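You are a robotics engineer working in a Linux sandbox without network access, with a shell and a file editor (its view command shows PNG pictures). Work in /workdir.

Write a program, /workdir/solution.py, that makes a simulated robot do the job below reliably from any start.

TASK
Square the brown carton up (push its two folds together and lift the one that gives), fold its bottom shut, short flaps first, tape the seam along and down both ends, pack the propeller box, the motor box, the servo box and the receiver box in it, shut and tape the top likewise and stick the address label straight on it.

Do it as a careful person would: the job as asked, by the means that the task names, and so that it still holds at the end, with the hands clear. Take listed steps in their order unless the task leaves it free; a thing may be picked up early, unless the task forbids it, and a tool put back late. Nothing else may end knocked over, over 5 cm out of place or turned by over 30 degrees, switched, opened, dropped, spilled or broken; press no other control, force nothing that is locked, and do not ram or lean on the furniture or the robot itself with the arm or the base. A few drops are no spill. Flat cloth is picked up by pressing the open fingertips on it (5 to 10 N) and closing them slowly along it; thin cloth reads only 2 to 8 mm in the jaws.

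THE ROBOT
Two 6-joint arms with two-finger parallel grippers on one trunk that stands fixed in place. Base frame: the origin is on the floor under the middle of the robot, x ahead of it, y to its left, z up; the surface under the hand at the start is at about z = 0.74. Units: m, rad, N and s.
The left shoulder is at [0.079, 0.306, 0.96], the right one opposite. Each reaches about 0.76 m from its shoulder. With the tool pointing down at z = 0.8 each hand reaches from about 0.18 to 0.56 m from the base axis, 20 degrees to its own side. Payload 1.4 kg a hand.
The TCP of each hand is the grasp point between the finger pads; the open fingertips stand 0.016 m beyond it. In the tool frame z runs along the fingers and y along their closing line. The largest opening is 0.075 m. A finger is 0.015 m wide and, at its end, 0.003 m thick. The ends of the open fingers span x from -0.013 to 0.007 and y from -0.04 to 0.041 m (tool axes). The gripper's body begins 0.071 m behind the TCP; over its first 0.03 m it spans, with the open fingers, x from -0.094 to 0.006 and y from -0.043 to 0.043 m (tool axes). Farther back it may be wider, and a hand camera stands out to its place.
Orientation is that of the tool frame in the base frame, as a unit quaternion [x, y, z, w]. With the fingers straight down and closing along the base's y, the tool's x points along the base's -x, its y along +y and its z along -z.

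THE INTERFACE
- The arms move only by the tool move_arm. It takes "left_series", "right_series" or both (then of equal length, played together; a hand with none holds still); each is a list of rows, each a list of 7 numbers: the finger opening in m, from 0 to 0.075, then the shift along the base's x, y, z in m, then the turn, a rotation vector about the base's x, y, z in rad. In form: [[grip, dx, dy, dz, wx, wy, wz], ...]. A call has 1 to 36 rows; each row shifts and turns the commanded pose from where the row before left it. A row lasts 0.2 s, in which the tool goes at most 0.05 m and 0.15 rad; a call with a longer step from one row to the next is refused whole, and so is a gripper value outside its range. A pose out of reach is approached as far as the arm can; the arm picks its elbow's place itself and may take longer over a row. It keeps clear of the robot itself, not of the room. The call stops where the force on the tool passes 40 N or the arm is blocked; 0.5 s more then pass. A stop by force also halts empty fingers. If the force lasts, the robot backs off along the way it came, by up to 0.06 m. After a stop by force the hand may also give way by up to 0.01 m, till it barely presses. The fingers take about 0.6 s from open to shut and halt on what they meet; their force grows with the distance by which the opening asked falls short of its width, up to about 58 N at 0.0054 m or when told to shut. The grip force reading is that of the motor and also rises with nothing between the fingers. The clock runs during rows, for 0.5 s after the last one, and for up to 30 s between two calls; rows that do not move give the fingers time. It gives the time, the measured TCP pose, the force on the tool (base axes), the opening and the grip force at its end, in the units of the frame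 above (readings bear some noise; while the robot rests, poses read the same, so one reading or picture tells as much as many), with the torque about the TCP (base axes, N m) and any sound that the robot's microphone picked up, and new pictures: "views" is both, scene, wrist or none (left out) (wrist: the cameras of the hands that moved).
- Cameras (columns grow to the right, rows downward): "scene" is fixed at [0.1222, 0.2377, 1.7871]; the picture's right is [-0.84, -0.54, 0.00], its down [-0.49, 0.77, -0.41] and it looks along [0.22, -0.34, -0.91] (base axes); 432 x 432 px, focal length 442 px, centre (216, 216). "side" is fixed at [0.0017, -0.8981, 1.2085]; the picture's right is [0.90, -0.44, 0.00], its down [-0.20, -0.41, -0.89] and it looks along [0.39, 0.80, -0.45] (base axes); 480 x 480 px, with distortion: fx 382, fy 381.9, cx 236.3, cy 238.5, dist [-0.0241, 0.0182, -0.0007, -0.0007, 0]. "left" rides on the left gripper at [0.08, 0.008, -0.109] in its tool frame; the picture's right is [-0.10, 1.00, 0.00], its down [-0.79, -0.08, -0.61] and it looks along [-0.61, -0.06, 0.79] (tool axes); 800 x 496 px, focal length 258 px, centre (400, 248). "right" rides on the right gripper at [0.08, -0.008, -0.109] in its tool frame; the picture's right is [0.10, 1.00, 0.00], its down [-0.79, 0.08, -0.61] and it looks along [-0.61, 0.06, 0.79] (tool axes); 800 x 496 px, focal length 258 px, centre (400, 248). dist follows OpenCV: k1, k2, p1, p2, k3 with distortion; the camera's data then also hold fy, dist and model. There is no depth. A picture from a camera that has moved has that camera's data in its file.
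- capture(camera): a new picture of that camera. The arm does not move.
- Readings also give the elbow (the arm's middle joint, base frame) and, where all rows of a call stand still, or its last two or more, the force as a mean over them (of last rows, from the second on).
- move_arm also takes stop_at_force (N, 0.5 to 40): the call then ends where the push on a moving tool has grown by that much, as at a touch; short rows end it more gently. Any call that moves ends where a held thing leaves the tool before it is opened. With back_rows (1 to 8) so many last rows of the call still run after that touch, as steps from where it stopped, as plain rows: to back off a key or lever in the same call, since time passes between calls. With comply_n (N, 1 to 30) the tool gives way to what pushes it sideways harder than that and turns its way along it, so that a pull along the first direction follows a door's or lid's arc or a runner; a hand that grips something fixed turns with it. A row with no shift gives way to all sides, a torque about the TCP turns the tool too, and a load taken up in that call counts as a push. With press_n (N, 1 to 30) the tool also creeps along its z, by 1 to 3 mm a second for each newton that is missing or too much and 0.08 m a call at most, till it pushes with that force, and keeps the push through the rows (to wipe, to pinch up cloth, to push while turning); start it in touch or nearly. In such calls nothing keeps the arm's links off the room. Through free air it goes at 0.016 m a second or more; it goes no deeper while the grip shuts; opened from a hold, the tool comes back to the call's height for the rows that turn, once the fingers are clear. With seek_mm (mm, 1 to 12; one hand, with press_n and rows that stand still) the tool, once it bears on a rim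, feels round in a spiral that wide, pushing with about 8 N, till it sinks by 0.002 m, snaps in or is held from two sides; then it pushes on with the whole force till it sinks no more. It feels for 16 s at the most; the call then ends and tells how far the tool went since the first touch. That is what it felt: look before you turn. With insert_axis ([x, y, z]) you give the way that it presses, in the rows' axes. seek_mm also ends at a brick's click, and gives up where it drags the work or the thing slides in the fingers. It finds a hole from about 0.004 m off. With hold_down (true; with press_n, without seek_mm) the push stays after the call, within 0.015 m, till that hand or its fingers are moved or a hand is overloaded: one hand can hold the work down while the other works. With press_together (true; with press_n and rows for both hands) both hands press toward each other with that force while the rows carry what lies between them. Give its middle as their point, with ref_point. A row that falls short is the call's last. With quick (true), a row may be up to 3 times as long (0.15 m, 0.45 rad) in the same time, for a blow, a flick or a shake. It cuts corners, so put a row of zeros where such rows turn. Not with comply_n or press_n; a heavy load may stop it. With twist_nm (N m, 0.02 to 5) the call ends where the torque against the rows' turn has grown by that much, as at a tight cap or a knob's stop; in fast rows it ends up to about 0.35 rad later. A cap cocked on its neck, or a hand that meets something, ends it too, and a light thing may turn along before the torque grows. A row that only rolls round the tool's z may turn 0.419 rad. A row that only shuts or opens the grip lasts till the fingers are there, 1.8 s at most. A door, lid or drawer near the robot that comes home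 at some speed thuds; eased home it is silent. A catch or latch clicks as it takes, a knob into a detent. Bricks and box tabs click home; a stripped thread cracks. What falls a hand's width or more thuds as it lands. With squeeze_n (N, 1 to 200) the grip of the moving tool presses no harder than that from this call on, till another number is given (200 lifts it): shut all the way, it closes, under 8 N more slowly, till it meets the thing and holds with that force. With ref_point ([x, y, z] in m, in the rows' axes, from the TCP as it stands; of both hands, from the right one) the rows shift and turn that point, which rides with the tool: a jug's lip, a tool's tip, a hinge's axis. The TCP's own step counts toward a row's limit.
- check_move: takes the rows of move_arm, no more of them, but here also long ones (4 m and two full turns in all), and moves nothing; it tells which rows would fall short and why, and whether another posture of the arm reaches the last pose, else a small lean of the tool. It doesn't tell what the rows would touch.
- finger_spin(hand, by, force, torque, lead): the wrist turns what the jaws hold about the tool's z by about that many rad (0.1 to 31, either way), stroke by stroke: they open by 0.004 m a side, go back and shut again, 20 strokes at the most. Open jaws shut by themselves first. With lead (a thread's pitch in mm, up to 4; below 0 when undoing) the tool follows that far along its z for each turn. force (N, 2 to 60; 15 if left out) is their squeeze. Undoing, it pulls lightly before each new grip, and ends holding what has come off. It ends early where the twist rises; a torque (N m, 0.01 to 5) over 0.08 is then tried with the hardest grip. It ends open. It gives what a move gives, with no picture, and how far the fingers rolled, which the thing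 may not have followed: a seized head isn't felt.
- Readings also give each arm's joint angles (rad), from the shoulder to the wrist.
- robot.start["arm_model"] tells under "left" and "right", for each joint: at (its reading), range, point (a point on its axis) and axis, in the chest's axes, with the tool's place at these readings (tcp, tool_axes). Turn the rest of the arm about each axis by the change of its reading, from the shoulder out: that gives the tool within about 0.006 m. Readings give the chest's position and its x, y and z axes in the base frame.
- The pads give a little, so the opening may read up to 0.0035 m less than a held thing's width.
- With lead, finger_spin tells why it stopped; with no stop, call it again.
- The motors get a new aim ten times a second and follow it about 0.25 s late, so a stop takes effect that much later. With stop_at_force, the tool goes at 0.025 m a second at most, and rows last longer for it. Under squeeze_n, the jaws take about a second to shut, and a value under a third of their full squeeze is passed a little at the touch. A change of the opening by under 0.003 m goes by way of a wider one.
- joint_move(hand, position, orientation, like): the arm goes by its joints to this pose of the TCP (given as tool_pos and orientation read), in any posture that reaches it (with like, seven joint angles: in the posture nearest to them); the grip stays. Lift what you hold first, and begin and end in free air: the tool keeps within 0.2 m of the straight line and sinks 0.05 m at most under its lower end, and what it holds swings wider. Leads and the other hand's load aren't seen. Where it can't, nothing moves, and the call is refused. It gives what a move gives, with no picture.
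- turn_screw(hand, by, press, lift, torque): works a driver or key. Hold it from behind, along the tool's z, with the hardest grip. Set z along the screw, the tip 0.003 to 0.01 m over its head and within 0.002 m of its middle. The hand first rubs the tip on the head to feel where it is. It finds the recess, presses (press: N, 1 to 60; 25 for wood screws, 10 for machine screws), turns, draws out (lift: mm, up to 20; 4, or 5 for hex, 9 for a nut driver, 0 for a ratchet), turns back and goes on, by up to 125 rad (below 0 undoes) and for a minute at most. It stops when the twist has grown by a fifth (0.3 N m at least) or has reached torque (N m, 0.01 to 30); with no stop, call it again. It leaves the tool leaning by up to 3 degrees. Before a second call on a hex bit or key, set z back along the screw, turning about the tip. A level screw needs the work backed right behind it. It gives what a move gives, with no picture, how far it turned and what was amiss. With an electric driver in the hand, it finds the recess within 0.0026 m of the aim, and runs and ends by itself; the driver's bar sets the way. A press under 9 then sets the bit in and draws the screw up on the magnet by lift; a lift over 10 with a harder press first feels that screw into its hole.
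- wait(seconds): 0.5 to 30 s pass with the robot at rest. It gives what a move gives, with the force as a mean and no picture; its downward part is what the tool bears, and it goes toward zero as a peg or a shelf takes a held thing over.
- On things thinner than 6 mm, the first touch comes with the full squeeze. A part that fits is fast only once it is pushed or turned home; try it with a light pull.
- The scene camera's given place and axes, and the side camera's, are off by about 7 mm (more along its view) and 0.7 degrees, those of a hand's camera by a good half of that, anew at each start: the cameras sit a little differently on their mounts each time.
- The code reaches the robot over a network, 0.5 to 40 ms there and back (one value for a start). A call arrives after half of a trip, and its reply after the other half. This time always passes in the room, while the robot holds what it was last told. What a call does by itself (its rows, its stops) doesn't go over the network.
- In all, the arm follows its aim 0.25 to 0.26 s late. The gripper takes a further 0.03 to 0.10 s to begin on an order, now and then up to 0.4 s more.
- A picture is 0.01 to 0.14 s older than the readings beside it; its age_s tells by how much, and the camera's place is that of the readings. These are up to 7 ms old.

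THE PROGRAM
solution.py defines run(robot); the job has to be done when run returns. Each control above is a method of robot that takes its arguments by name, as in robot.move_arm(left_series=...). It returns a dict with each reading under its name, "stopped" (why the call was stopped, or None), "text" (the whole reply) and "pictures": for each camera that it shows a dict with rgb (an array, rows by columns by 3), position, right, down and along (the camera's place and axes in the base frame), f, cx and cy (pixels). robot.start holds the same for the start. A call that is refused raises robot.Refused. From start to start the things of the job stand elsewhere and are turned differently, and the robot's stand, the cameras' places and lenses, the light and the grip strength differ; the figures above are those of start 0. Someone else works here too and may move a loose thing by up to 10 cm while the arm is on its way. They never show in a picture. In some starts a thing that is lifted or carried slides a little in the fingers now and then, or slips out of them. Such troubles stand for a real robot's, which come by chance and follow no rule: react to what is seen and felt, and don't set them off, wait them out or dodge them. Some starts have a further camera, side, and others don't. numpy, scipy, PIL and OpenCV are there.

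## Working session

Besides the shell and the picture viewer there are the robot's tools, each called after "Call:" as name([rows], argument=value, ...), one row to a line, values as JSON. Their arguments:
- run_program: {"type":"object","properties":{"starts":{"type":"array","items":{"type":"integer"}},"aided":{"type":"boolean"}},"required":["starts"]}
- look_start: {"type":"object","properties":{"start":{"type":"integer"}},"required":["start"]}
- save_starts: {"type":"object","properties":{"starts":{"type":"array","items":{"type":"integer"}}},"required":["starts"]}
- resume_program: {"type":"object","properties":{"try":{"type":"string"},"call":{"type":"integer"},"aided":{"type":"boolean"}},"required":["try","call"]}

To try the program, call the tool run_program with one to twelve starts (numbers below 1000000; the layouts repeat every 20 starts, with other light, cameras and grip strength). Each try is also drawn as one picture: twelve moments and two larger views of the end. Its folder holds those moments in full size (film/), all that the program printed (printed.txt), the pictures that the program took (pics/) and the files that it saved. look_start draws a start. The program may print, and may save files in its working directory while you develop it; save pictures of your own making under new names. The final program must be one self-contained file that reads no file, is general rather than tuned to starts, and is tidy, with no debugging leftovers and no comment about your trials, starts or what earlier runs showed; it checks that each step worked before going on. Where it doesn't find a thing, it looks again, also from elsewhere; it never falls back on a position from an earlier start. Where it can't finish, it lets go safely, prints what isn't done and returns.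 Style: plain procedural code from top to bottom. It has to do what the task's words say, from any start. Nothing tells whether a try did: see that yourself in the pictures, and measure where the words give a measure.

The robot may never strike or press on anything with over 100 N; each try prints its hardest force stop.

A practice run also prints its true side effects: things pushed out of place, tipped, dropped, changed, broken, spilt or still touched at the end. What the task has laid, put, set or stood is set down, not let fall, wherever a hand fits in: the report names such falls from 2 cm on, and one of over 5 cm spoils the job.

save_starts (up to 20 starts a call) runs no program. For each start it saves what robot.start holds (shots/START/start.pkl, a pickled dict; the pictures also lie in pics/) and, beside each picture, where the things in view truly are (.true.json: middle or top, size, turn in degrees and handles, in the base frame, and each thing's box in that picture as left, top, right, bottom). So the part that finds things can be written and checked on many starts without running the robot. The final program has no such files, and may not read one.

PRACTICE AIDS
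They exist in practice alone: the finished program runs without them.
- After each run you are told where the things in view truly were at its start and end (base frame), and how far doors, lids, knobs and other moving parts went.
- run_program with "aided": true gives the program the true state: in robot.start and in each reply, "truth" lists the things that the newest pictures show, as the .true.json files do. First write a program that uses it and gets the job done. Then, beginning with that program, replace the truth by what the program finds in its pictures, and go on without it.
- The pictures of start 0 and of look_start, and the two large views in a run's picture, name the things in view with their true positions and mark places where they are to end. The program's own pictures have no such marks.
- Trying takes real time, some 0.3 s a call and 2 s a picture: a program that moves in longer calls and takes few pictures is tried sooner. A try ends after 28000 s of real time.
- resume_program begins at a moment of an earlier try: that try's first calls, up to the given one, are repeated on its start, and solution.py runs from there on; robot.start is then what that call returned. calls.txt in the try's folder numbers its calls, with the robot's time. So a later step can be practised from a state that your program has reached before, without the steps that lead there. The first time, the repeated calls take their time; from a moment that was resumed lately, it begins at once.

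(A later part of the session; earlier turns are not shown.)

```bash
cd /workdir/dev; cat pack.py label.py devtools.py tt.py dry.py
```

```text
from tape import *

BOXES = {"propeller box": (0.14, 0.036, 0.034), "motor box": (0.052, 0.052, 0.04), "servo box": (0.066, 0.042, 0.036), "receiver box": (0.072, 0.044, 0.026)}
NO_LOAD = np.zeros((0, 4))


def box_blocks(B, size):
    return [block(B, np.multiply(size, (-0.5, -0.5, 0)), np.multiply(size, (0.5, 0.5, 1)))]


def box_hold(size, flip, lean, tilt=0):
    """The tool's pose relative to the middle of a box's bottom."""
    return pose([0, 0, max(size[2] - 0.008, 0.024 + 0.0004 * abs(tilt))], rot(Z, flip) @ rot(X, tilt) @ rot(Y, lean) @ aim(-Z, X))


def holds(hand, name, B, size, leans=(0, 8, -8), tilts=(0, 6, -6, 12, -12)):
    """The holds (flip, lean, tilt) by which the hand gets at this box, the best first."""
    distance, found = gauge(hand, ("table", name, *HANDS)), []
    for flip in range(0, 360, 90 if size[0] < 0.06 else 180):
        for lean in leans:
            for tilt in tilts:
                T = B @ box_hold(size, flip, lean, tilt)
                (q, room), (_, above) = joints(hand, T), joints(hand, shifted(T, 0.05 * Z))
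                clear = distance(*balls(hand, q, size[1] + 0.02)).min() if min(room, above) > 0.06 else -1
                if clear > 0.002:
                    found.append((abs(lean) / 2 + abs(tilt) - 500 * min(clear, 0.025) - 20 * min(room, 0.3), flip, lean, tilt))
                    break
    return [hold[1:] for hold in sorted(found)]


def footprint(B, size):
    return apply(B, [[x * size[0], y * size[1], 0.02] for x in (-0.5, -0.25, 0, 0.25, 0.5) for y in (-0.5, 0.5)])


def free_spots(name, size):
    """Poses on the table where this box is clear of everything, the roomiest and nearest to the right arm first."""
    distance, found = gauge("right", ("table", name, *HANDS)), []
    for x in np.arange(0.2, 0.62, 0.02):
        for y in np.arange(-0.7, 0.45, 0.02):
            for yaw in np.radians(np.arange(0, 180, 30)):
                B = frame(x, y, yaw)
                P = footprint(B, size)
                if min(cv2.pointPolygonTest(S["hull"], p[:2], True) for p in P[[0, 1, -2, -1]]) > -0.005:
                    clear = distance(P).min()
                    if clear > 0.025:
                        found.append((max(np.hypot(x - 0.06, y + 0.3), 0.46) / 3 - min(clear, 0.05), x, y, yaw))
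    return [frame(*spot[1:]) for spot in sorted(found)]


def take_box(hand, name, B, size, hold):
    T = B @ box_hold(size, *hold)
    above = shifted(T, 0.05 * Z)
    travel(hand, above, min(OPEN, size[1] + 0.024))
    lead = settle({hand: above})[hand]
    go(hand, shifted(T, lead), speed=0.08)
    settle({hand: T})
    go(hand, aimed(hand), grip=0, squeeze_n=20)
    del S["world"][name]
    along = np.linspace(size[1] - size[0], size[0] - size[1], 4) / 2
    S["load"][hand] = np.c_[apply(inv(box_hold(size, *hold[:2])), [[x, 0, size[2] / 2] for x in along]), [0.6 * size[1]] * 4]
    go(hand, shifted(above, lead), speed=0.08)
    DBG[0]("took", gap(hand))


def lower_box(hand, T, size, lead):
    go(hand, shifted(T, lead + 0.008 * Z), speed=0.06)
    lead = settle({hand: shifted(T, 0.008 * Z)})[hand]
    go(hand, shifted(T, lead), speed=0.04)
    DBG[0]("lowered", gap(hand))
    go(hand, aimed(hand), aimed(hand), aimed(hand), grip=size[1] + 0.012)
    S["load"][hand] = NO_LOAD
    return lead


def plan_move(name, B, size, hands):
    """A hand, its hold on the box, a free spot where the right hand gets at the box, and the hold there."""
    takes = {hand: holds(hand, name, B, size, (0, 10, -10, 20, -20), (0, 8, -8, 16, -16, 24, -24)) for hand in hands}
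    for spot in free_spots(name, size):
        for hand in hands:
            for take in takes[hand]:
                puts = holds(hand, name, spot, size, take[1:2], (0, 6, -6))
                if puts and holds("right", name, spot, size, tilts=(0, 6, -6)):
                    return hand, take, spot, puts[0]
    raise Trouble(f"there is no place to put the {name}")


def move_box(name, hands):
    B, size = S["find"](name)
    hand, take, spot, put = plan_move(name, B, size, hands)
    DBG[0]("plan", hand, take, spot[:2, 3], put)
    take_box(hand, name, B, size, take)
    T = spot @ box_hold(size, *put)
    above = shifted(T, 0.05 * Z)
    travel(hand, above, pace=0.7)
    lower_box(hand, T, size, settle({hand: above})[hand])
    go(hand, above, speed=0.1)
    S["world"][name] = box_blocks(spot, size)
    travel(hand, parking(hand))


def stow(name, F, lane, floor):
    """Put a box into the carton, in this lane and at this height. The hand only just fits the carton's length."""
    B, size = S["find"](name)
    if not holds("right", name, B, size):
        move_box(name, HANDS)
        B, size = S["find"](name)
    hold = holds("right", name, B, size)[0]
    DBG[0]("hold", hold)
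    take_box("right", name, B, size, hold)
    box = apply(inv(box_hold(size, *hold[:2])), cuboid(np.multiply(size, (-0.5, -0.5, 0)), np.multiply(size, (0.5, 0.5, 1))))
    tilt = 0 if lane < 0 else 10 if floor < 0.02 else 5
    at = lambda y, z, tilt=tilt: F @ pose([lane, -y, z], rot(Y, -tilt) @ aim(-Z, -Y))
    above, entry, low = at(0.008, 0.25, 12), at(0.008, 0.125), at(-0.014, floor + box[:, 2].max() + 0.0003 * tilt + 0.001)
    travel("right", above, pace=0.7)
    lead = settle({"right": above})["right"]
    go("right", shifted(at(0.008, 0.18), lead), shifted(entry, lead), speed=0.1)
    lead = settle({"right": entry})["right"]
    go("right", shifted(at(-0.014, 0.1), lead), speed=0.06)
    lead = lower_box("right", low, size, lead)
    go("right", *[shifted(T, lead) for T in (at(-0.014, 0.1), entry, at(0.008, 0.18), above)], speed=0.1)
    return floor + size[2]
from pack import *

LABEL = (0.114, 0.076)


def tab_pose(L, roll, x, z):
    """The left fingertips on the tab of a label at L, whose x runs away from the tab, or shifted by x and z from there."""
    return L @ tip([x - 0.04, 0, z], axes(0, 65, roll))


def dab_pose(L, x, height, push=0):
    return bearing("right", L @ tip([x, 0, 0.003 + height], axes(150, 20)), -push * Z)


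def dab(L, *places):
    for x in places:
        go("right", dab_pose(L, x, 0.015), dab_pose(L, x, 0, 2), dab_pose(L, x, 0, 12), dab_pose(L, x, 0, 12), dab_pose(L, x, 0, 12), speed=0.06)
        DBG[0]("dab", x)
        go("right", dab_pose(L, x, 0.015), speed=0.06)
"""Development only: logging wrapper round the robot, checkpoints."""
import pickle, time, os, sys, glob, numpy as np
from core import *
from motion import *
np.set_printoptions(precision=4, suppress=True, linewidth=200)
KNOWN=('t','stops so far','left_','right_','chest','truth','pictures','text','stopped','taken','left joints allow','right joints allow')
class Logged:
    def __init__(s, robot):
        s.r=robot; s.out=open('log.txt','w',buffering=1); s.std=sys.stdout; sys.stdout=s.out; s.start=robot.start; s.Refused=robot.Refused; s.log=[]; s.n=0; s.t0=time.time(); s.quiet=False
    def keep(s,name,kw,r):
        e={k:v for k,v in r.items() if k!='pictures'}
        e['pictures']={c:{k:v for k,v in p.items() if k!='rgb'} for c,p in r.get('pictures',{}).items()}
        if 'truth' in r:
            S['truth']=r['truth']; S.setdefault('known',{}).update({t['name']:t for t in r['truth']})
        with open('log.pkl','ab') as f: pickle.dump((s.n,name,kw,e,{k:v for k,v in S.items() if k not in('robot','reading','truth','find')}),f)
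        for c,p in r.get('pictures',{}).items(): cv2.imwrite(f'p{s.n:03d}_{c}.png',p['rgb'][...,::-1],[cv2.IMWRITE_PNG_COMPRESSION,1])
    def __getattr__(s,name):
        f=getattr(s.r,name)
        def g(**kw):
            r=f(**kw); s.n+=1; s.keep(name,kw,r)
            if name!='capture':
                extra={k:v for k,v in r.items() if not (k=='t' or k.startswith(KNOWN[1:]))}
                out=f"#{s.n} t={r.get('t')} "
                for h in HANDS:
                    if h+'_series' in kw or kw.get('hand')==h:
                        T=truly(h,as_read(h,r),S['error'][h]); A=aimed(h)
                        out+=f"{h[0].upper()} e={np.round((T[:3,3]-A[:3,3])*1000).astype(int)} a={np.degrees(apart(A,T)[1]):.1f} F={np.round(r[h+'_force']).astype(int)} g={r[h+'_finger_gap']} "
                if r.get('stopped'): out+=' STOP '+str(r['stopped']).replace('the force on the tool ','').replace('stopped in ','').split(';')[0][:90]
                if extra: out+=' '+str(extra)
                if not s.quiet or extra or r.get('stopped'): print(out)
            return r
        return g
def thing(name):
    return S['known'].get(name)
def angles(tag=''):
    if 'truth' not in S: return
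    print('   ',tag,' '.join(sorted(''.join(w[0] for w in t['name'].split()[2:4]).upper()+'=%d'%t['now'] for t in S['truth'] if 'now' in t)), [v for k,v in (thing('brown carton') or {}).items() if k in('centre','yaw','tilt')])
def snap(*cams):
    out=[S['robot'].capture(camera=c) for c in cams if c in S['mount']]
    print('    pics',S['robot'].n,cams)
def mark(tag):
    S['mark']=tag; S['reading']=S['robot'].wait(seconds=0.5)
    print('== MARK',tag,'call',S['robot'].n,'wall %.0f'%(time.time()-S['robot'].t0))
def boot(robot,run=None,call=None):
    """Begin afresh, or pick up S from that call of that run."""
    L=Logged(robot); r=robot.start
    if run:
        with open(sorted(glob.glob(f'/workdir/runs/{run}*'))[0]+'/log.pkl','rb') as f:
            while True:
                e=pickle.load(f)
                if e[0]==call: break
        S.update(e[4]); S.setdefault('place',np.array([0.3827,-0.122,-0.2183])); S.update(robot=L,reading=r); L.n=call
        import plan; S.setdefault('world',{'room':plan.room_blocks(frame0())}); S.setdefault('load',{h:np.zeros((0,4)) for h in HANDS})
        print('resumed; off by',[np.round(np.subtract(r[h+'_tool_pos'],e[3].get(h+'_tool_pos',r[h+'_tool_pos']))*1e3,1) for h in HANDS])
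    else: begin(L)
    L.keep('start',{},r)
def st(tag='',cam='scene'):
    snap(cam); c=thing('brown carton'); K=frame0()
    print('      ',tag,'wall',thing('brown carton left wall')['now'],c['centre'],c['yaw'],c['tilt'],*[np.round(apply(inv(K)@measured(h),[-0.0025,0,0.016])*1e3).astype(int) for h in HANDS],' '.join(sorted(''.join(w[0] for w in t['name'].split()[2:4]).upper()+'=%d'%t['now'] for t in S['truth'] if 'flap' in t['name'] and abs(t['now'])>=1)))
def frame0():
    x,y,yaw=S['place']; return pose([x,y,TABLE],turn(yaw*Z))
def carton_from(truth):
    """True carton pose: origin at the walls' middle, x to the front wall, y to the left wall, z to the top."""
    A,B=[],[]; W={'front':(0.08675,0),'back':(-0.08675,0),'left':(0,0.12175),'right':(0,-0.12175)}
    for t in truth:
        w=t['name'].split()
        if w[:2]!=['brown','carton']: continue
        if len(w)==2: A.append((0.08675,0,0)); B.append(t['centre'])
        elif w[-1]=='wall': A.append((*W[w[2]],0)); B.append(t['centre'])
        elif w[-1]=='flap': A.append((*W[w[2]],(1 if w[3]=='top' else -1)*(0.0505 if w[2] in('front','back') else 0.047))); B.append(t['pivot'])
    A,B=np.array(A,float),np.array(B,float)
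    R=Rotation.align_vectors(B-B.mean(0),A-A.mean(0))[0].as_matrix()
    return pose(B.mean(0)-R@A.mean(0),R)
def flaps_of(truth):
    return ' '.join(sorted(''.join(w[0] for w in t['name'].split()[2:4]).upper()+'=%.0f'%t['now'] for t in truth if 'now' in t and t['name'].startswith('brown') and (abs(t['now'])>=1.5) and ('wall' not in t['name'] or abs(t['now']-90)>1.5)))
def tc(tag='',cams=('scene',)):
    snap(*cams); C=carton_from(S['truth'])
    yaw=np.arctan2(-C[0,1],C[1,1]); R=turn(-yaw*Z)@C[:3,:3]
    print('      ',tag,'at',np.round(C[:3,3]-[0,0,TABLE],3),'yaw %.1f phi %.1f side %.1f'%(np.degrees(yaw),np.degrees(np.arctan2(R[0,2],R[2,2]))%360,np.degrees(np.arcsin(R[2,1]))),flaps_of(S['truth']))
    return C
def true_gun():
    t=thing('red tape gun'); return pose(t['centre'],rot(Z,t['yaw']))
def on_walls():
    """The hands' parts in the frames of the true end walls: along the wall, out of it, up."""
    T={t['name']:t for t in S['known'].values()}; C=carton_from(S['truth']); out=''
    names={t['name'] for t in S['truth']}
    for h,s in (('left',1),('right',-1)):
        w=T[f'brown carton {h} wall']; a=np.radians(w['now'])
        L,R=(np.array(T[f'brown carton {k} wall']['centre']) for k in ('left','right'))
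        f,b=np.array(T['brown carton']['centre']),np.array(T['brown carton back wall']['centre'])
        x=unit(b-f); z=unit(np.cross(x,L-R)); W=pose(w['centre'],np.column_stack([x,s*np.cross(z,x),z]))
        M=measured(h); g=gap(h)/2
        loc=lambda p:(apply(M,p)-W[:3,3])@W[:3,:3]
        from body import hand_parts
        P=loc(np.vstack(hand_parts(h,gap(h))[1:4:2]+hand_parts(h,gap(h))[4:])); P=P[(abs(P[:,0])<0.1)&(abs(P[:,2])<0.14)]
        out+=f" {h[0]} tips {np.round(loc([[-0.0025,y,0.016] for y in ((-g,g) if h=='left' else (0,))])*1e3).astype(int).tolist()} body {np.round(P[P[:,1].argmin()]*1e3).astype(int) if len(P) else ''} aerr {np.degrees(rotvec(M[:3,:3]@aimed(h)[:3,:3].T)).round(1)}"
    print('           ',out)

DRY=sys.argv[0].endswith('dry.py')
def true_world():
    from plan import block
    for n,t in S['known'].items():
        if n.endswith(' box') or n=='label feeder':
            h=np.array(t['size'])/2; S['world'][n]=[block(pose(t['centre'],rot(Z,t['yaw'])),-h,h)]
from devtools import *
from label import *
P=apply(inv(WORK_HOLD),ROLLER); r=0.012
def roller(): return apply(inv(S['F'])@measured('right'),P)
def show(tag,cams=('side',)):
    tc(tag,cams); g=[t for t in S['truth'] if 'gun' in t['name']]
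    G=measured('right')@inv(WORK_HOLD)
    print('        roller',(roller()*1e3).round(),'true-meas',g and (S['F'][:3,:3].T@(g[0]['centre']-G[:3,3])*1e3).round(),'M',np.round(S['F'][:3,:3].T@S['reading']['right_moment'],2))
def at(y,z,a,fy=0,fz=0,x=0):
    F=S['F']; T=shifted(gun_at(F,y,z,a),x*F[:3,0])@WORK_HOLD
    W=bearing('right',T,4.5*Z,apply(inv(WORK_HOLD),[0.03,0,0]))
    return bearing('right',W,F[:3,:3]@[0,fy,fz],P)
def spy(point,d,h='left'):
    best=None
    for roll in range(0,360,15):
        T=pose(point+d,aim(-d,Y)@rot(Z,roll)@rot(X,-15))@inv(S['mount'][h]); q,room=joints(h,T)
        c=gauge(h)(*balls(h,q,0.075)).min()
        sc=min(room,0.15)+min(c,0.06)*5
        if best is None or sc>best[0]: best=(sc,T)
    print('spy',best[0]); travel(h,best[1],0.075)

def aided_setup(n):
    from t_lay import LAY
    K,th=LAY[n]; P=[apply(K,cuboid((-0.136,-0.207,0),(0.136,0.207,0))),apply(K,[[0.25,0.25,0],[0.25,-0.25,0]])]
    for k,t in th.items():
        if k.endswith(' box') or k=='label feeder':
            h=np.array(t['size'])/2; P.append(apply(pose(t['centre'],rot(Z,t['yaw'])),cuboid(-h,h)))
    S['hull']=cv2.convexHull(np.vstack(P)[:,:2].astype(np.float32))
    if 'table' not in S['world']: S['world']['table']=S['world']['room'][:1]; S['world']['room']=S['world']['room'][1:]
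    def find(name):
        if DRY and name in S['world']: return inv(S['world'][name][0][0])@pose([0,0,-BOXES[name][2]/2]),BOXES[name]
        snap('scene','side'); t=thing(name); B=frame(*t['centre'][:2],np.radians(t['yaw'])); S['world'][name]=box_blocks(B,BOXES[name]); return B,BOXES[name]
    S['find']=find
def inside(F):
    for t in S['truth']:
        if t['name'].endswith(' box'): print('      ',t['name'],np.round(apply(inv(F),t['centre'])*1e3),round(t['yaw']-np.degrees(heading(F))),t['tilt'])

def standing(tag,top,*flaps):
    C=tc(tag); F=S['F']=frame(*C[:2,3],heading(C)); S['world']['carton']=carton_blocks(F,top,*flaps); return F
"""dry.py RUN CALL: run solution.py against a robot that tracks perfectly and sees nothing new."""
import sys,os,pickle,glob,runpy
sys.path.insert(0,'/workdir/dev')
from devtools import *
run,call=sys.argv[1],int(sys.argv[2])
last={};truth=None
with open(sorted(glob.glob(f'/workdir/runs/{run}*'))[0]+'/log.pkl','rb') as f:
    while True:
        e=pickle.load(f); last.update({k:v for k,v in e[3].items() if k!='pictures'})
        if e[0]==call: break
class Fake:
    Refused=ValueError
    def __init__(s):
        s.start=dict(last,pictures={},stopped=None,text=''); s.T={h:e[4]['sent'][h] for h in HANDS}; s.r=dict(s.start); s.r.pop('heard',None); [s.r.pop(k) for k in list(s.r) if 'reach' in k]; s.r.pop('arm_model',None)
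    def move_arm(s,**kw):
        import plan
        worst={}
        for h in HANDS:
            T=s.T[h]
            for row in kw.get(h+'_series',[]):
                T=pose(T[:3,3]+row[1:4],turn(row[4:])@T[:3,:3]); q,room=joints(h,T)
                if room<0.03: worst[h+' room']=min(worst.get(h+' room',1),round(room,2))
                P,r=plan.balls(h,joints(h,truly(h,T,S['error'][h]))[0],row[0])
                for name in S['world']:
                    if name=='carton' or name.endswith(' box') and sys._getframe(4).f_code.co_name=='take_box': continue
                    d=plan.gauge(h,[n for n in S['world'] if n!=name]+list(HANDS))(P,r)
                    if name=='table': d[len(d)-11-len(S['load'][h]):-11]=1
                    if d.min()<0.008: worst[h+' '+name]=min(worst.get(h+' '+name,(1,)),(round(float(d.min()),3),int(d.argmin())))
        if worst: print('   tight',sys._getframe(3).f_code.co_name,sys._getframe(4).f_code.co_name,sys._getframe(5).f_code.co_name,{k:str(v) for k,v in worst.items()},file=out)
        for h in HANDS:
            for row in kw.get(h+'_series',[]):
                s.T[h]=pose(s.T[h][:3,3]+row[1:4],turn(row[4:])@s.T[h][:3,:3]); s.r[h+'_finger_gap']=row[0]
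            s.r[h+'_tool_pos']=list(s.T[h][:3,3]); s.r[h+'_orientation']=list(Rotation.from_matrix(s.T[h][:3,:3]).as_quat())
        s.r['t']=round(s.r['t']+0.5+0.2*max(len(kw.get(h+'_series',[])) for h in HANDS),1)
        return dict(s.r)
    def wait(s,seconds): return dict(s.r)
    def capture(s,camera): return dict(pictures={},truth=last['truth'])
os.makedirs('/workdir/tmp/dry',exist_ok=True); os.chdir('/workdir/tmp/dry')
if os.path.exists('log.pkl'): os.remove('log.pkl')
out=sys.stdout
try:
    runpy.run_path('/workdir/solution.py')['run'](Fake()); print('dry run ok, t =',S['reading']['t'],file=out)
except BaseException:
    import traceback; sys.stdout.flush(); print(open("log.txt").read()[-600:],file=out); print(traceback.format_exc()[-900:].replace("np.float64",""),file=out); sys.exit(1)
```

```bash
cd /workdir; cat runs/021_start2/solution.py; echo ------; cat runs/066_start2/solution.py; echo -----; cat dev/data2.py dev/t_lay.py dev/L dev/V dev/mont.py; ls runs
```

```text
import sys; sys.path.insert(0,'/workdir/dev')
from devtools import *
from survey import *
def run(robot):
    boot(robot,'008',43); K=frame(*S['place']); c,a=K[:3,0],K[:3,1]; S['robot'].quiet=True
    lean=lambda d: rot(c,d)@aim(-Z,-c)
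    RL=lean(-32); g=0.045
    P=lambda y,z:apply(K,[0,y,z])
    outer=np.array([-0.0025,-g/2,0.016]); inner=np.array([-0.0025,g/2,0.016]); mid=np.array([-0.0025,0,0.016])
    at=lambda p,R,q: pose(p-R@q,R)
    H=lambda: [np.round(apply(inv(K)@measured(h),q)*1e3,1) for h,q in zip(HANDS,(mid,outer))]
    go('right',shifted(aimed('right'),0.05*Z)); go('right',at(P(-0.216,0.03),lean(30),outer),grip=g)
    zl,zr=-0.0026,0.0002
    tests=((0,0.0055,24),)
    for hl,hr,F in tests:
        y0=apply(inv(K),thing('brown carton')['centre'])[1]-0.085
        G={'left':tip(P(y0+0.209,zl+hl),RL),'right':at(P(y0-0.213,zr+hr),lean(30),outer)}
        go_both([G['left']],[G['right']],speed=0.05); settle(G,0.0008,3)
        G={'left':shifted(G['left'],-0.002*a),'right':shifted(G['right'],0.005*a)}
        go_both([shifted(aimed('left'),-0.006*a)],[shifted(aimed('right'),0.007*a)],speed=0.03); print((hl,hr,F),H())
        lead={h:aimed(h)[:3,3]-G[h][:3,3] for h in HANDS}
        def both(up,F):
            return bearing('left',shifted(G['left'],lead['left']),-F*a-2*Z),bearing('right',shifted(G['right'],lead['right']+up*Z),F*a,outer)
        go_both(*zip(*[both(*p) for p in ((0,4),(0,F))]),speed=0.05,spin=0.2); print(H())
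        go_both(*zip(*[both(*p) for p in ((0.012,F),)]),speed=0.03,spin=0.2); st()
        opened=thing('brown carton left wall')['now']>3
        if (hl,hr,F)==tests[-1]: break
        go_both(*zip(*[both(*p) for p in ((0.006,10),(-0.002,8),(-0.002,0))]),speed=0.05,spin=0.2)
        go_both([shifted(aimed('left'),0.007*a)],[shifted(aimed('right'),-0.025*a)],speed=0.05); st('after')
    if not opened: return
    S['robot'].quiet=False
    def both(d,F,s=0,up=0):
        s=s*(0.1+y0)-y0; lam=np.interp(d,[30,80],[30,40]); e=np.interp(d,[45,90],[0.002,0.026])
        t=np.radians(d); sl=np.radians(max(d,90-lam))
        p=P(-0.037-s-0.17*np.cos(t)+e*np.cos(sl),0.003+up+0.17*np.sin(t)-e*np.sin(sl))
        return bearing('left',tip(P(0.207-s,zl+up),RL),-F*a-2*Z*(up==0)),bearing('right',at(p,lean(lam),outer),F*a+1*Z,outer)
    for seq in ([(8,20),(12,16),(20,12),(30,9)],[(45,6),(60,4)],[(62,4,0,0.012),(70,3,0.5,0.012),(80,2,1,0.012)],[(90,2,1,0.004)]):
        go_both(*zip(*[both(*p) for p in seq]),speed=0.06,spin=0.2); st(seq[-1]); print(H()); snap('side')
    s=0.1
    def top(d,F,up=0):
        t=np.radians(d); lam=(180-d)/2-5
        return bearing('right',at(P(-0.035-s-0.17*np.cos(t)+np.interp(d,[90,150],[0.033,0.031]),0.007+0.17*np.sin(t)+up),lean(lam),inner),-F*Z,inner)
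    go('right',top(90,8),speed=0.04); st('pressed'); snap('side')
    go('left',tip(P(0.235-s,0.02),RL),tip(P(0.27-s,0.1),RL),tip(P(0.33,0.2),lean(-10)),speed=0.1); st('left away'); mark('held')
    if thing('brown carton left wall')['now']<70: return
    for most in (120,140,150):
        go('right',*[top(d,np.interp(d,[100,130],[8,3])) for d in np.linspace(90,most,7)],speed=0.08); st(('bent',most)); snap('side')
        go('right',*[top(d,np.interp(d,[100,130],[8,3])) for d in np.linspace(most,90,7)],speed=0.08); st('back')
    go('right',top(90,0),top(90,0,0.05),speed=0.05); st('free'); snap('side'); mark('free')
------
import sys; sys.path.insert(0,'/workdir/dev')
from tt import *
def run(robot):
    boot(robot,'065',585); robot=S['robot']; robot.quiet=True; top=0.1045
    F=S['F']; L=F@pose([0.0435,0,top+BOARD],rot(Z,-90))
    def lab(tag,*cams):
        snap(*cams); t=[t for t in S['truth'] if 'address' in t['name']]
        print(tag,[((apply(inv(L),u['centre'])*1e3).round(),round(u['yaw']+90-np.degrees(heading(L))),u['tilt'],u['foot_top_z']) for u in t],(apply(inv(L),fingertip(measured('left')))*1e3).round(),gap('left'),force('left'),force('right'),S['reading'].get('heard'))
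    DBG[0]=lambda *a: lab(a,'side')
    travel('right',parking('right'))
    S['load']['left']=np.array([[0,0,z,0.04] for z in (0.04,0.08)])
    at=lambda x,z: tab_pose(L,90,x,z)
    travel('left',at(0.02,0.075),pace=0.7); lead=settle({'left':at(0.02,0.075)})['left']; lab('above','side','left')
    for x,z in ((0.02,0.055),(0.01,0.04),(0.003,0.022),(0,0.01)):
        go('left',shifted(at(x,z),lead),speed=0.03); lead=settle({'left':at(x,z)})['left']; lab((x,z),'side')
    S['load']['left']=NO_LOAD
    travel('right',dab_pose(L,0.043,0.03),0); dab(L,0.043,0.014)
    go('right',dab_pose(L,0.014,0,2),dab_pose(L,0.014,0,12),speed=0.06); mark('held')
    go('left',shifted(at(0,0.016),lead),aimed('left'),grip=0.014); lab('open','side','left')
    go('left',shifted(at(-0.02,0.018),lead),speed=0.03); lab('back','side','left')
    go('left',shifted(at(-0.06,0.04),lead),speed=0.05); lab('away','side','left')
    travel('left',parking('left'))
    go('right',dab_pose(L,0.014,0.015),speed=0.06); dab(L,-0.014,-0.043)
    travel('right',parking('right')); lab('end','side','scene'); tc(); mark('labelled')
-----
"""Replay logged pictures as views, with the calibration that the run had at its end (or at that call)."""
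from data import *
from survey import *
def replay(run,cams=None,lo=0,hi=10**9,final=False):
    d,L=loadlog(run); last=None
    for k,name,kw,e,st in L:
        if 'left_tool_pos' in e: last=e
        if not lo<=k<=hi: continue
        for c,p in e['pictures'].items():
            if cams and c not in cams: continue
            im=cv2.imread(f'{d}/p{k:03d}_{c}.png')
            if im is None: continue
            S.update(L[-1][4] if final else st); S['reading']=last
            v=seen(c,dict(p,rgb=im[...,::-1].copy())); v['k']=k; v['truth']={t['name']:t for t in e.get('truth',[])}
            yield v
def start_view(i,c='scene'):
    d,T=shot(i)
    class R: start=d
    begin(R); v=seen(c,d['pictures'][c]); v['truth']=T; return v
def outline(v,faces,s=2,crop=None,col=(0,255,0),img=None):
    img=big(v,s) if img is None else img
    picks,p,n=rim_samples(v,v['T'],faces,v['hidden'],3)
    for q in p: cv2.circle(img,tuple((((q+0.5)*s-0.5)*16).astype(int)),10,col,-1,cv2.LINE_AA,4)
    if crop and len(p):
        lo=np.maximum((p.min(0)-crop)*s,0).astype(int); hi=((p.max(0)+crop)*s).astype(int); img=img[lo[1]:hi[1],lo[0]:hi[0]]
    return img
import json,glob,pickle,numpy as np
from survey import *
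LAY={}
for n in range(20):
    th={}
    for f in glob.glob(f'/workdir/shots/{n}/pics/*.true.json'):
        for t in json.load(open(f))['things']: th[t['name']]=t
    c=th['brown carton']; yaw=np.radians(c['yaw']+90); o=apply(frame(*c['centre'][:2],yaw),[0,-0.085,0]); K=frame(*o[:2],yaw)
    LAY[n]=(K,th)
if __name__=='__main__':
  for n,(K,th) in LAY.items():
    yaw=np.degrees(np.arctan2(K[1,0],K[0,0]))
    s=f'{n:2d} K {K[0,3]:.3f} {K[1,3]:.3f} {yaw:4.0f} |'
    for k in('motor box','servo box','receiver box','propeller box','address label','red tape gun'):
        if k in th:
            p=apply(inv(K),th[k]['centre']); s+=f" {k[:3]} {p[0]*1e3:4.0f} {p[1]*1e3:4.0f} {(th[k]['yaw']-yaw+180)%360-180:4.0f}|"
        else: s+=' '+k[:3]+' '*15+'|'
    print(s)
#!/bin/bash
d=$(ls -d /workdir/runs/${1:-*}* | tail -1); grep -v "^left True\|^right True\|^    pics" $d/log.txt | cut -c1-260
#!/bin/bash
cd /workdir; dev/L; python3 dev/mont.py L "$@" 2>&1 | tail -1
"""mont.py RUN cols width item...  item = number[:x0,y0,x1,y1] ; wrist pictures are turned by 180 degrees"""
import sys,glob
from PIL import Image, ImageDraw
run=sorted(glob.glob(f'/workdir/runs/{int(sys.argv[1]):03d}_*'))[0] if sys.argv[1].isdigit() else sorted(glob.glob('/workdir/runs/*'))[-1]
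cols=int(sys.argv[2]); W=int(sys.argv[3]); ims=[]
items=sys.argv[4:]
if len(items)==1 and items[0].split(':')[0] in('scene','side','left','right','all'):
    cam,_,cr=items[0].partition(':')
    items=[f.split('/')[-1][:-4]+':'+cr for f in sorted(glob.glob(run+'/p[0-9]*.png')) if (cam=='all' or cam in f.split('/')[-1]) and 'p000' not in f]
for it in items:
    n,_,crop=it.partition(':')
    fs=sorted(glob.glob(f'{run}/p{int(n):03d}_*.png')) if n.isdigit() else sorted(glob.glob(f'{run}/pics/{n}*.png')+glob.glob(f'{run}/{n}*.png'))
    for f in fs:
        im=Image.open(f).convert('RGB')
        if im.width==800: im=im.rotate(180)
        if crop: im=im.crop([int(v) for v in crop.split(',')])
        im=im.resize((W,int(im.height*W/im.width)),Image.LANCZOS)
        ImageDraw.Draw(im).text((3,3),f.split('/')[-1][:-4],fill=(255,255,0)); ims.append(im)
ims=ims or [Image.new("RGB",(W,20))]
rows=[ims[i:i+cols] for i in range(0,len(ims),cols)]
M=Image.new('RGB',(W*cols,sum(max(i.height for i in r) for r in rows))); y=0
for r in rows:
    for k,i in enumerate(r): M.paste(i,(k*W,y))
    y+=max(i.height for i in r)
M.save('/workdir/tmp/m.png'); print(M.size)
002_start0
003_start0
004_start7
005_start9
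006_start2
006_start9
007_start0
007_start1
007_start2
007_start9
008_start2
009_start2
010_start2
011_start2
012_start2
013_start2
014_start2
015_start2
016_start2
017_start2
018_start2
019_start2
020_start2
021_start2
022_start2
023_start2
024_start2
025_start2
026_start2
027_start2
028_start2
029_start2
030_start2
031_start2
032_start2
033_start2
034_start2
035_start2
036_start2
037_start2
038_start2
039_start2
040_start2
041_start2
042_start2
043_start2
044_start2
045_start2
046_start2
047_start2
048_start2
049_start2
050_start2
051_start2
052_start2
053_start2
054_start2
055_start2
056_start2
057_start2
058_start2
059_start2
060_start2
061_start2
062_start2
063_start2
064_start2
065_start2
066_start2
```

```bash
cd /workdir/dev; python3 t_lay.py; cat data.py; cat t_see.py; cat ../runs/021_start2/log.txt | cut -c1-220 | tail -60
```

```text
 0 K 0.332 -0.271  -13 | mot -136  246  -55| ser  -67  402  -78| rec   26  300  172| pro  200    1  -92| add  123  351  -90| red               |
 1 K 0.332 -0.071  -13 | mot -136  408  -83| ser   -4  259  -16| rec  -13  348  -67| pro  200    1  -92| add  123  351  -90| red   36 -341   10|
 2 K 0.382 -0.121  -13 | mot -143  276   95| ser  -15  395  -53| rec   19  287  128| pro  200    1  -92| add  123  351  -90| red               |
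 3 K 0.439 -0.170  -19 | mot -168  284  107| ser -105  392 -159| rec  -51  270   58| pro  192   19  -86| add  129  326  -62| red               |
 4 K 0.297 -0.222   -8 | mot  -28  279  -97| ser   49  276  -95| rec  -17  412  -83| pro  210   86 -104| add  207  338 -108| red               |
 5 K 0.336 -0.197   -1 | mot  -10  260 -107| ser   57  441   -5| rec   74  321  102| pro  192  -15 -104| add  209  377 -119| red               |
 6 K 0.453 -0.179   -9 | mot  -49  308   21| ser -135  433  -89| rec  -29  419  158| pro  178   -8  -96| add  140  333  -83| red    1 -275  -16|
 7 K 0.332 -0.171  -13 | mot   26  271   77| ser -142  377   26| rec    9  421   69| pro  200    1  -92| add  123  351  -90| red               |
 8 K 0.338 -0.140   -9 | mot  -25  288   12| ser  -86  400  -54| rec   25  383   97| pro  189 -119   84| add  158  322  -62| red               |
 9 K 0.332 -0.221  -13 | mot -110  364  -79| ser   -3  405  177| rec   15  315  -22| pro  200    1  -92| add  123  351  -90| red               |
10 K 0.396 -0.180  -18 | mot -123  270   26| ser -115  412  147| rec   -5  311  140| pro  183   23  -87| add  125  372 -112| red   46 -285    2|
11 K 0.308 -0.128  -17 | mot -163  276  -91| ser -106  366   84| rec  -45  273  101| pro  172   14  -88| add   95  393 -104| red               |
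12 K 0.458 -0.183  -12 | mot -154  236  104| ser -132  420 -102| rec  -49  270 -157| pro  172    4  -93| add   95  319  -68| red               |
13 K 0.341 -0.180  -18 | mot  -81  309   88| ser   48  295   87| rec -109  411  145| pro  202  -25  -87| add  134  418  -95| red               |
14 K 0.363 -0.288   -5 | mot  -57  278  -84| ser -109  408   63| rec   46  365  -47| pro  166  -13 -100| add  207  286  -94| red               |
15 K 0.363 -0.050   -3 | mot  172  372 -171| ser   67  332  -96| rec  -59  291  159| pro  213  -82 -103| add  269  294  -92| red  -28 -297   -4|
16 K 0.257 -0.232   -3 | mot    6  299  -79| ser   88  335 -104| rec   -6  403  -15| pro  192  -58 -104| add  245  339 -104| red               |
17 K 0.382 -0.221  -13 | mot    3  427 -123| ser -146  424   93| rec  -53  279    7| pro  200    1  -92| add  123  351  -90| red               |
18 K 0.317 -0.201    5 | mot  -19  275  127| ser  138  407 -104| rec   89  280  -23| pro  197   46  -89| add  244  292 -135| red   -4 -276   -2|
19 K 0.382 -0.221  -13 | mot -113  251 -131| ser -148  403 -115| rec   17  426   99| pro  200    1  -92| add  123  351  -90| red               |
import pickle,glob,json
from cam import *
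np.set_printoptions(precision=4, suppress=True, linewidth=200)
def rundir(n): return sorted(glob.glob(f'/workdir/runs/{n:03d}_*'))[0] if n else sorted(glob.glob('/workdir/runs/*'))[-1]
def loadlog(n):
    d=rundir(n) if not isinstance(n,str) else n; out=[]
    with open(d+'/log.pkl','rb') as f:
        while True:
            try: out.append(pickle.load(f))
            except EOFError: break
    return d,out
def views(n,cams=None):
    """(call, camera, view, last reading, truth)"""
    d,L=loadlog(n); last=None; truth=None
    for k,name,kw,e,aims in L:
        if 't' in e: last=e
        truth=e.get('truth',truth)
        for c,p in e['pictures'].items():
            if cams and c not in cams: continue
            im=cv2.imread(f'{d}/p{k:03d}_{c}.png')
            if im is None: continue
            yield k,c,view_of(dict(p,rgb=im[...,::-1].copy())),last,truth
def shot(i):
    d=pickle.load(open(f'/workdir/shots/{i}/start.pkl','rb')); T={}
    for f in glob.glob(f'/workdir/shots/{i}/pics/*.true.json'):
        for t in json.load(open(f))['things']: T[t['name']]=t
    return d,T
def tool(r,h): return pose(r[h+'_tool_pos'],Rotation.from_quat(r[h+'_orientation']).as_matrix())
def draw(img,view,segs,col=(0,255,0),s=1,T=None):
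    for a,b in segs:
        P=np.linspace(a,b,8); TT=view['T'] if T is None else T
        ok=((P-TT[:3,3])@TT[:3,2])>0.01
        p=(project(view,P,T)+0.5)*s-0.5
        for i in range(7):
            if ok[i] and ok[i+1] and abs(p[i:i+2]).max()<1e4: cv2.line(img,tuple((p[i]*16).astype(int)),tuple((p[i+1]*16).astype(int)),col,1,cv2.LINE_AA,4)
def big(view,s): return np.ascontiguousarray(cv2.resize(view['rgb'],None,fx=s,fy=s,interpolation=cv2.INTER_CUBIC))
def save(img,name='m'): cv2.imwrite(f'/workdir/tmp/{name}.png',img[...,::-1])
def tile(ims,cols,w):
    ims=[cv2.resize(i,(w,int(i.shape[0]*w/i.shape[1])),interpolation=cv2.INTER_AREA) for i in ims]; rows=[]
    for k in range(0,len(ims),cols):
        r=ims[k:k+cols]; h=max(i.shape[0] for i in r); R=np.zeros((h,w*cols,3),np.uint8)
        for j,i in enumerate(r): R[:i.shape[0],j*w:(j+1)*w]=i
        rows.append(R)
    return np.vstack(rows)
def boxsegs(lo,hi,T=np.eye(4)):
    c=apply(T,[[ (lo,hi)[i][0],(lo,hi)[j][1],(lo,hi)[k][2]] for i in(0,1) for j in(0,1) for k in(0,1)])
    return [(c[a],c[b]) for a in range(8) for b in range(a) if bin(a^b).count('1')==1]
import sys
from data2 import *
from see import *
import time
NAMES={'label':'address label','gun':'red tape gun',**{n:n for n in BOXES}}
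for i in map(int,sys.argv[1:]) if len(__import__('sys').argv)>1 else range(20):
    V=[start_view(i,'scene')]; S['things']={}
    for h in HANDS:
        try: V.append(start_view(i,h))
        except Exception as e: pass
    S['things']={}; out=f'{i:2d}'; t0=time.time()
    for n,tn in NAMES.items():
        log=[]; DBG[0]=lambda *a: log.append(a)
        ok=spot(n,V[:1],np.array([0.4,-0.1,0]),1); t=V[0]['truth'].get(tn); a=max(log,key=lambda a:a[4])
        if t: 
            per={'label':180,'gun':360,'motor box':90}.get(n,180); dy=(np.degrees(a[2][2])-t['yaw']-90*(n=='label')+per/2)%per-per/2
            out+=f" |{n[:3]} {'+' if ok else '-'}{len(log)} {np.linalg.norm(a[2][:2]-t['centre'][:2])*1e3:3.0f} {dy:3.0f} {a[3]:.2f} {a[4]:.2f}"
        else: out+=f" |{n[:3]} {'+' if ok else '-'}{len(log)}   ?   ? {a[3]:.2f} {a[4]:.2f}"
    print(out,'%.1fs'%(time.time()-t0))
(0, 0.0055, 24) [array([ -0.9, 207.4,  -2.7]), array([  -1.3, -205.7,    4.6])]
[array([ -0.8, 199.3,  -1.3]), array([  -3.6, -200.2,    6.4])]
    pics 53 ('scene',)
        wall 5.4 [0.402, -0.039, 0.742] -103.0 0 [  0 199  -1] [  -2 -181   28] 
#54 t=90.5 L e=[ 4 15 -7] a=4.4 F=[2 8 3] g=0.0001 R e=[ -2 -21 -14] a=7.1 F=[ -1 -10   2] g=0.0456 
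    pics 55 ('scene',)
       (30, 9) wall 30.0 [0.402, -0.039, 0.742] -102.0 0 [  0 204  -2] [   1 -163   96] 
[array([  0.3, 204.3,  -2.2]), array([   0.9, -182.6,   84.8])]
    pics 56 ('side',)
#57 t=92.9 L e=[ 2  6 -1] a=1.4 F=[-2  4  2] g=0.0001 R e=[ -3 -16  -4] a=5.2 F=[ -1 -13  15] g=0.0453 
    pics 58 ('scene',)
       (60, 4) wall 58.9 [0.402, -0.038, 0.742] -102.0 0 [  0 207  -2] [   1 -106  156] 
[array([  0.5, 206.5,  -2.5]), array([   0.9, -124.7,  143.9])]
    pics 59 ('side',)
#60 t=96.0 L e=[-1 11 -4] a=2.7 F=[-3  6  0] g=0.0001 R e=[-1  0  3] a=1.2 F=[-3  0  4] g=0.0452 
    pics 61 ('scene',)
       (80, 2, 1, 0.012) wall 84.2 [0.378, -0.129, 0.747] -102.0 3 [ -3 112   7] [  -2 -141  183] 
[array([ -2.8, 112.3,   7.4]), array([  -2.7, -158. ,  168.5])]
    pics 62 ('side',)
#63 t=97.2 L e=[ 0  8 -3] a=2.4 F=[-3  3 -1] g=0.0001 R e=[-2 -2  0] a=0.7 F=[ 0 -2  2] g=0.0451 
    pics 64 ('scene',)
       (90, 2, 1, 0.004) wall 89.5 [0.379, -0.133, 0.749] -102.0 1 [ -1 110   1] [  -2 -118  170] 
[array([ -0.9, 110. ,   0.7]), array([  -2.3, -134.6,  155. ])]
    pics 65 ('side',)
#66 t=98.6 R e=[-3  8 10] a=3.9 F=[-1 -1  9] g=0.0455 
    pics 67 ('scene',)
       pressed wall 90.2 [0.379, -0.133, 0.744] -102.0 1 [ -1 110   1] [  -2 -123  159] 
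    pics 68 ('side',)
#69 t=102.7 L e=[ 2 -3 -1] a=1.4 F=[-4  1 -2] g=0.0001 
    pics 70 ('scene',)
       left away wall 89.1 [0.379, -0.133, 0.742] -102.0 0 [  3 328 199] [  -1 -123  158] 
#71 t=103.8 
== MARK held call 71 wall 32
#72 t=105.7 R e=[0 4 4] a=2.7 F=[-2  0  3] g=0.0448 
    pics 73 ('scene',)
       ('bent', 120) wall 120.1 [0.379, -0.13, 0.742] -102.0 0 [  1 329 200] [ -2 -40 142] 
    pics 74 ('side',)
#75 t=107.8 R e=[-1  9  9] a=4.4 F=[0 0 7] g=0.0449 
    pics 76 ('scene',)
       back wall 120.1 [0.382, -0.138, 0.742] -103.0 0 [  1 329 200] [   0 -122  158] 
#77 t=111.2 R e=[-2  2 10] a=2.8 F=[ -1 -10  19] g=0.0447 
    pics 78 ('scene',)
       ('bent', 140) wall 135.0 [0.384, -0.125, 0.742] -103.0 0 [  1 329 200] [ -3   3 117] 
    pics 79 ('side',)
#80 t=114.5 R e=[ 0 10  9] a=4.1 F=[0 1 7] g=0.0453 
    pics 81 ('scene',)
       back wall 135.0 [0.384, -0.135, 0.742] -103.0 0 [  1 329 200] [   1 -121  158] 
#82 t=118.7 R e=[-4 11 34] a=7.8 F=[ 0 -4  9] g=0.0445  STOP row 13 (right hand): passed its limit at 42 N (the readings are from after the stop)
    pics 83 ('scene',)
       ('bent', 150) wall 135.0 [0.389, -0.097, 0.742] -104.0 0 [  1 328 200] [ -7  30 119] 
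    pics 84 ('side',)
#85 t=122.4 R e=[0 7 7] a=3.2 F=[-1  2  6] g=0.0453 
    pics 86 ('scene',)
       back wall 135.0 [0.384, -0.152, 0.742] -103.0 0 [  1 328 200] [   1 -124  156] 
#87 t=124.4 R e=[-1 -3 -5] a=1.5 F=[ 0  0 -2] g=0.0448 
    pics 88 ('scene',)
       free wall 90.2 [0.384, -0.152, 0.742] -103.0 0 [  1 329 200] [  -1 -123  207] 
    pics 89 ('side',)
#90 t=125.6 
== MARK free call 90 wall 61
```

View /workdir/start0/pics/000_scene.png

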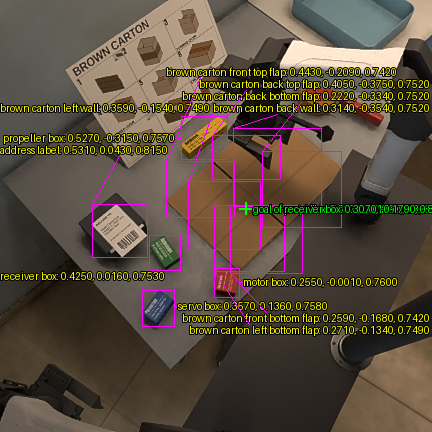

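View /workdir/start0/pics/000_side.png

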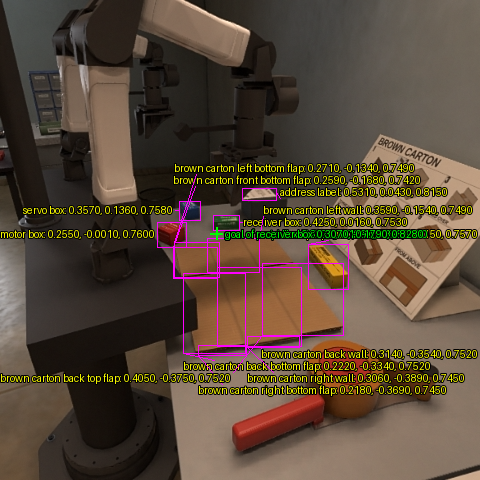

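```bash
cd /workdir; for r in runs/0[2-6]*_start2; do echo -n "$(basename $r): "; grep -o "boot(robot,[^)]*)" $r/solution.py | tr '\n' ' '; grep "MARK" $r/log.txt | awk '{printf "%s@%s ", $3,$5}'; echo; done
```

```text
020_start2: boot(robot,'008',43) held@100 free@119 
021_start2: boot(robot,'008',43) held@71 free@90 
022_start2: boot(robot,'021',90) 
023_start2: boot(robot,'021',90) up@114 
024_start2: boot(robot,'023',114) 
025_start2: boot(robot,'023',114) 
026_start2: boot(robot,'023',114) short@call 
027_start2: boot(robot,'026',136) long@166 
028_start2: boot(robot,'021',90) up@105 short@126 
029_start2: boot(robot,'026',130) x@146 
030_start2: boot(robot,'021',90) up@106 
031_start2: boot(robot,'021',90) up@115 short@130 long@call long@153 
032_start2: boot(robot,'031',130) long@159 
033_start2: boot(robot,'032',159) held@200 
034_start2: boot(robot,'033',200) mid@217 
035_start2: boot(robot,'034',217) mid@236 
036_start2: boot(robot,'033',200) mid@215 
037_start2: boot(robot,'036',215) top@call down@233 
038_start2: boot(robot,'037',233) spy@236 
039_start2: boot(robot,'037',233) spy@236 cut@247 
040_start2: boot(robot,'039',247) spy@253 
041_start2: boot(robot,'037',225) spy@246 
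042_start2: boot(robot,'037',225) spy@227 cut@244 
043_start2: boot(robot,'042',235) cut@248 
044_start2: boot(robot,'021',90) up@106 short@114 
045_start2: boot(robot,'021',90) up@115 
046_start2: boot(robot,'021',90) up@122 
047_start2: boot(robot,'021',90) up0@114 up@134 short@142 long@151 
048_start2: boot(robot,'047',151) gun@175 top@194 held@200 taped@208 
049_start2: boot(robot,'048',175) top@197 held@204 down@211 taped@217 
050_start2: boot(robot,'049',204) down@212 taped@218 
051_start2: boot(robot,'049',204) down@214 taped@220 
052_start2: boot(robot,'047',134) 
053_start2: boot(robot,'051',220) gun@call 
054_start2: boot(robot,'053',230) lying@250 
055_start2: boot(robot,'053',230) lying@251 upright@273 
056_start2: boot(robot,'053',230) lying@246 upright@268 propeller@call motor@call servo@call receiver@call 
057_start2: boot(robot,'056',410) short@418 
058_start2: boot(robot,'057',418) 
059_start2: boot(robot,'057',418) long@467 
060_start2: boot(robot,'057',418) long@473 
061_start2: boot(robot,'060',473) gun@484 
062_start2: boot(robot,'060',473) gun@489 on@517 along@527 taped@547 gun@call 
063_start2: boot(robot,'062',558) pinched@574 peeled@587 
064_start2: boot(robot,'062',558) 
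065_start2: boot(robot,'062',558) pinched@572 peeled@585 
066_start2: boot(robot,'065',585) held@609 labelled@631 
```

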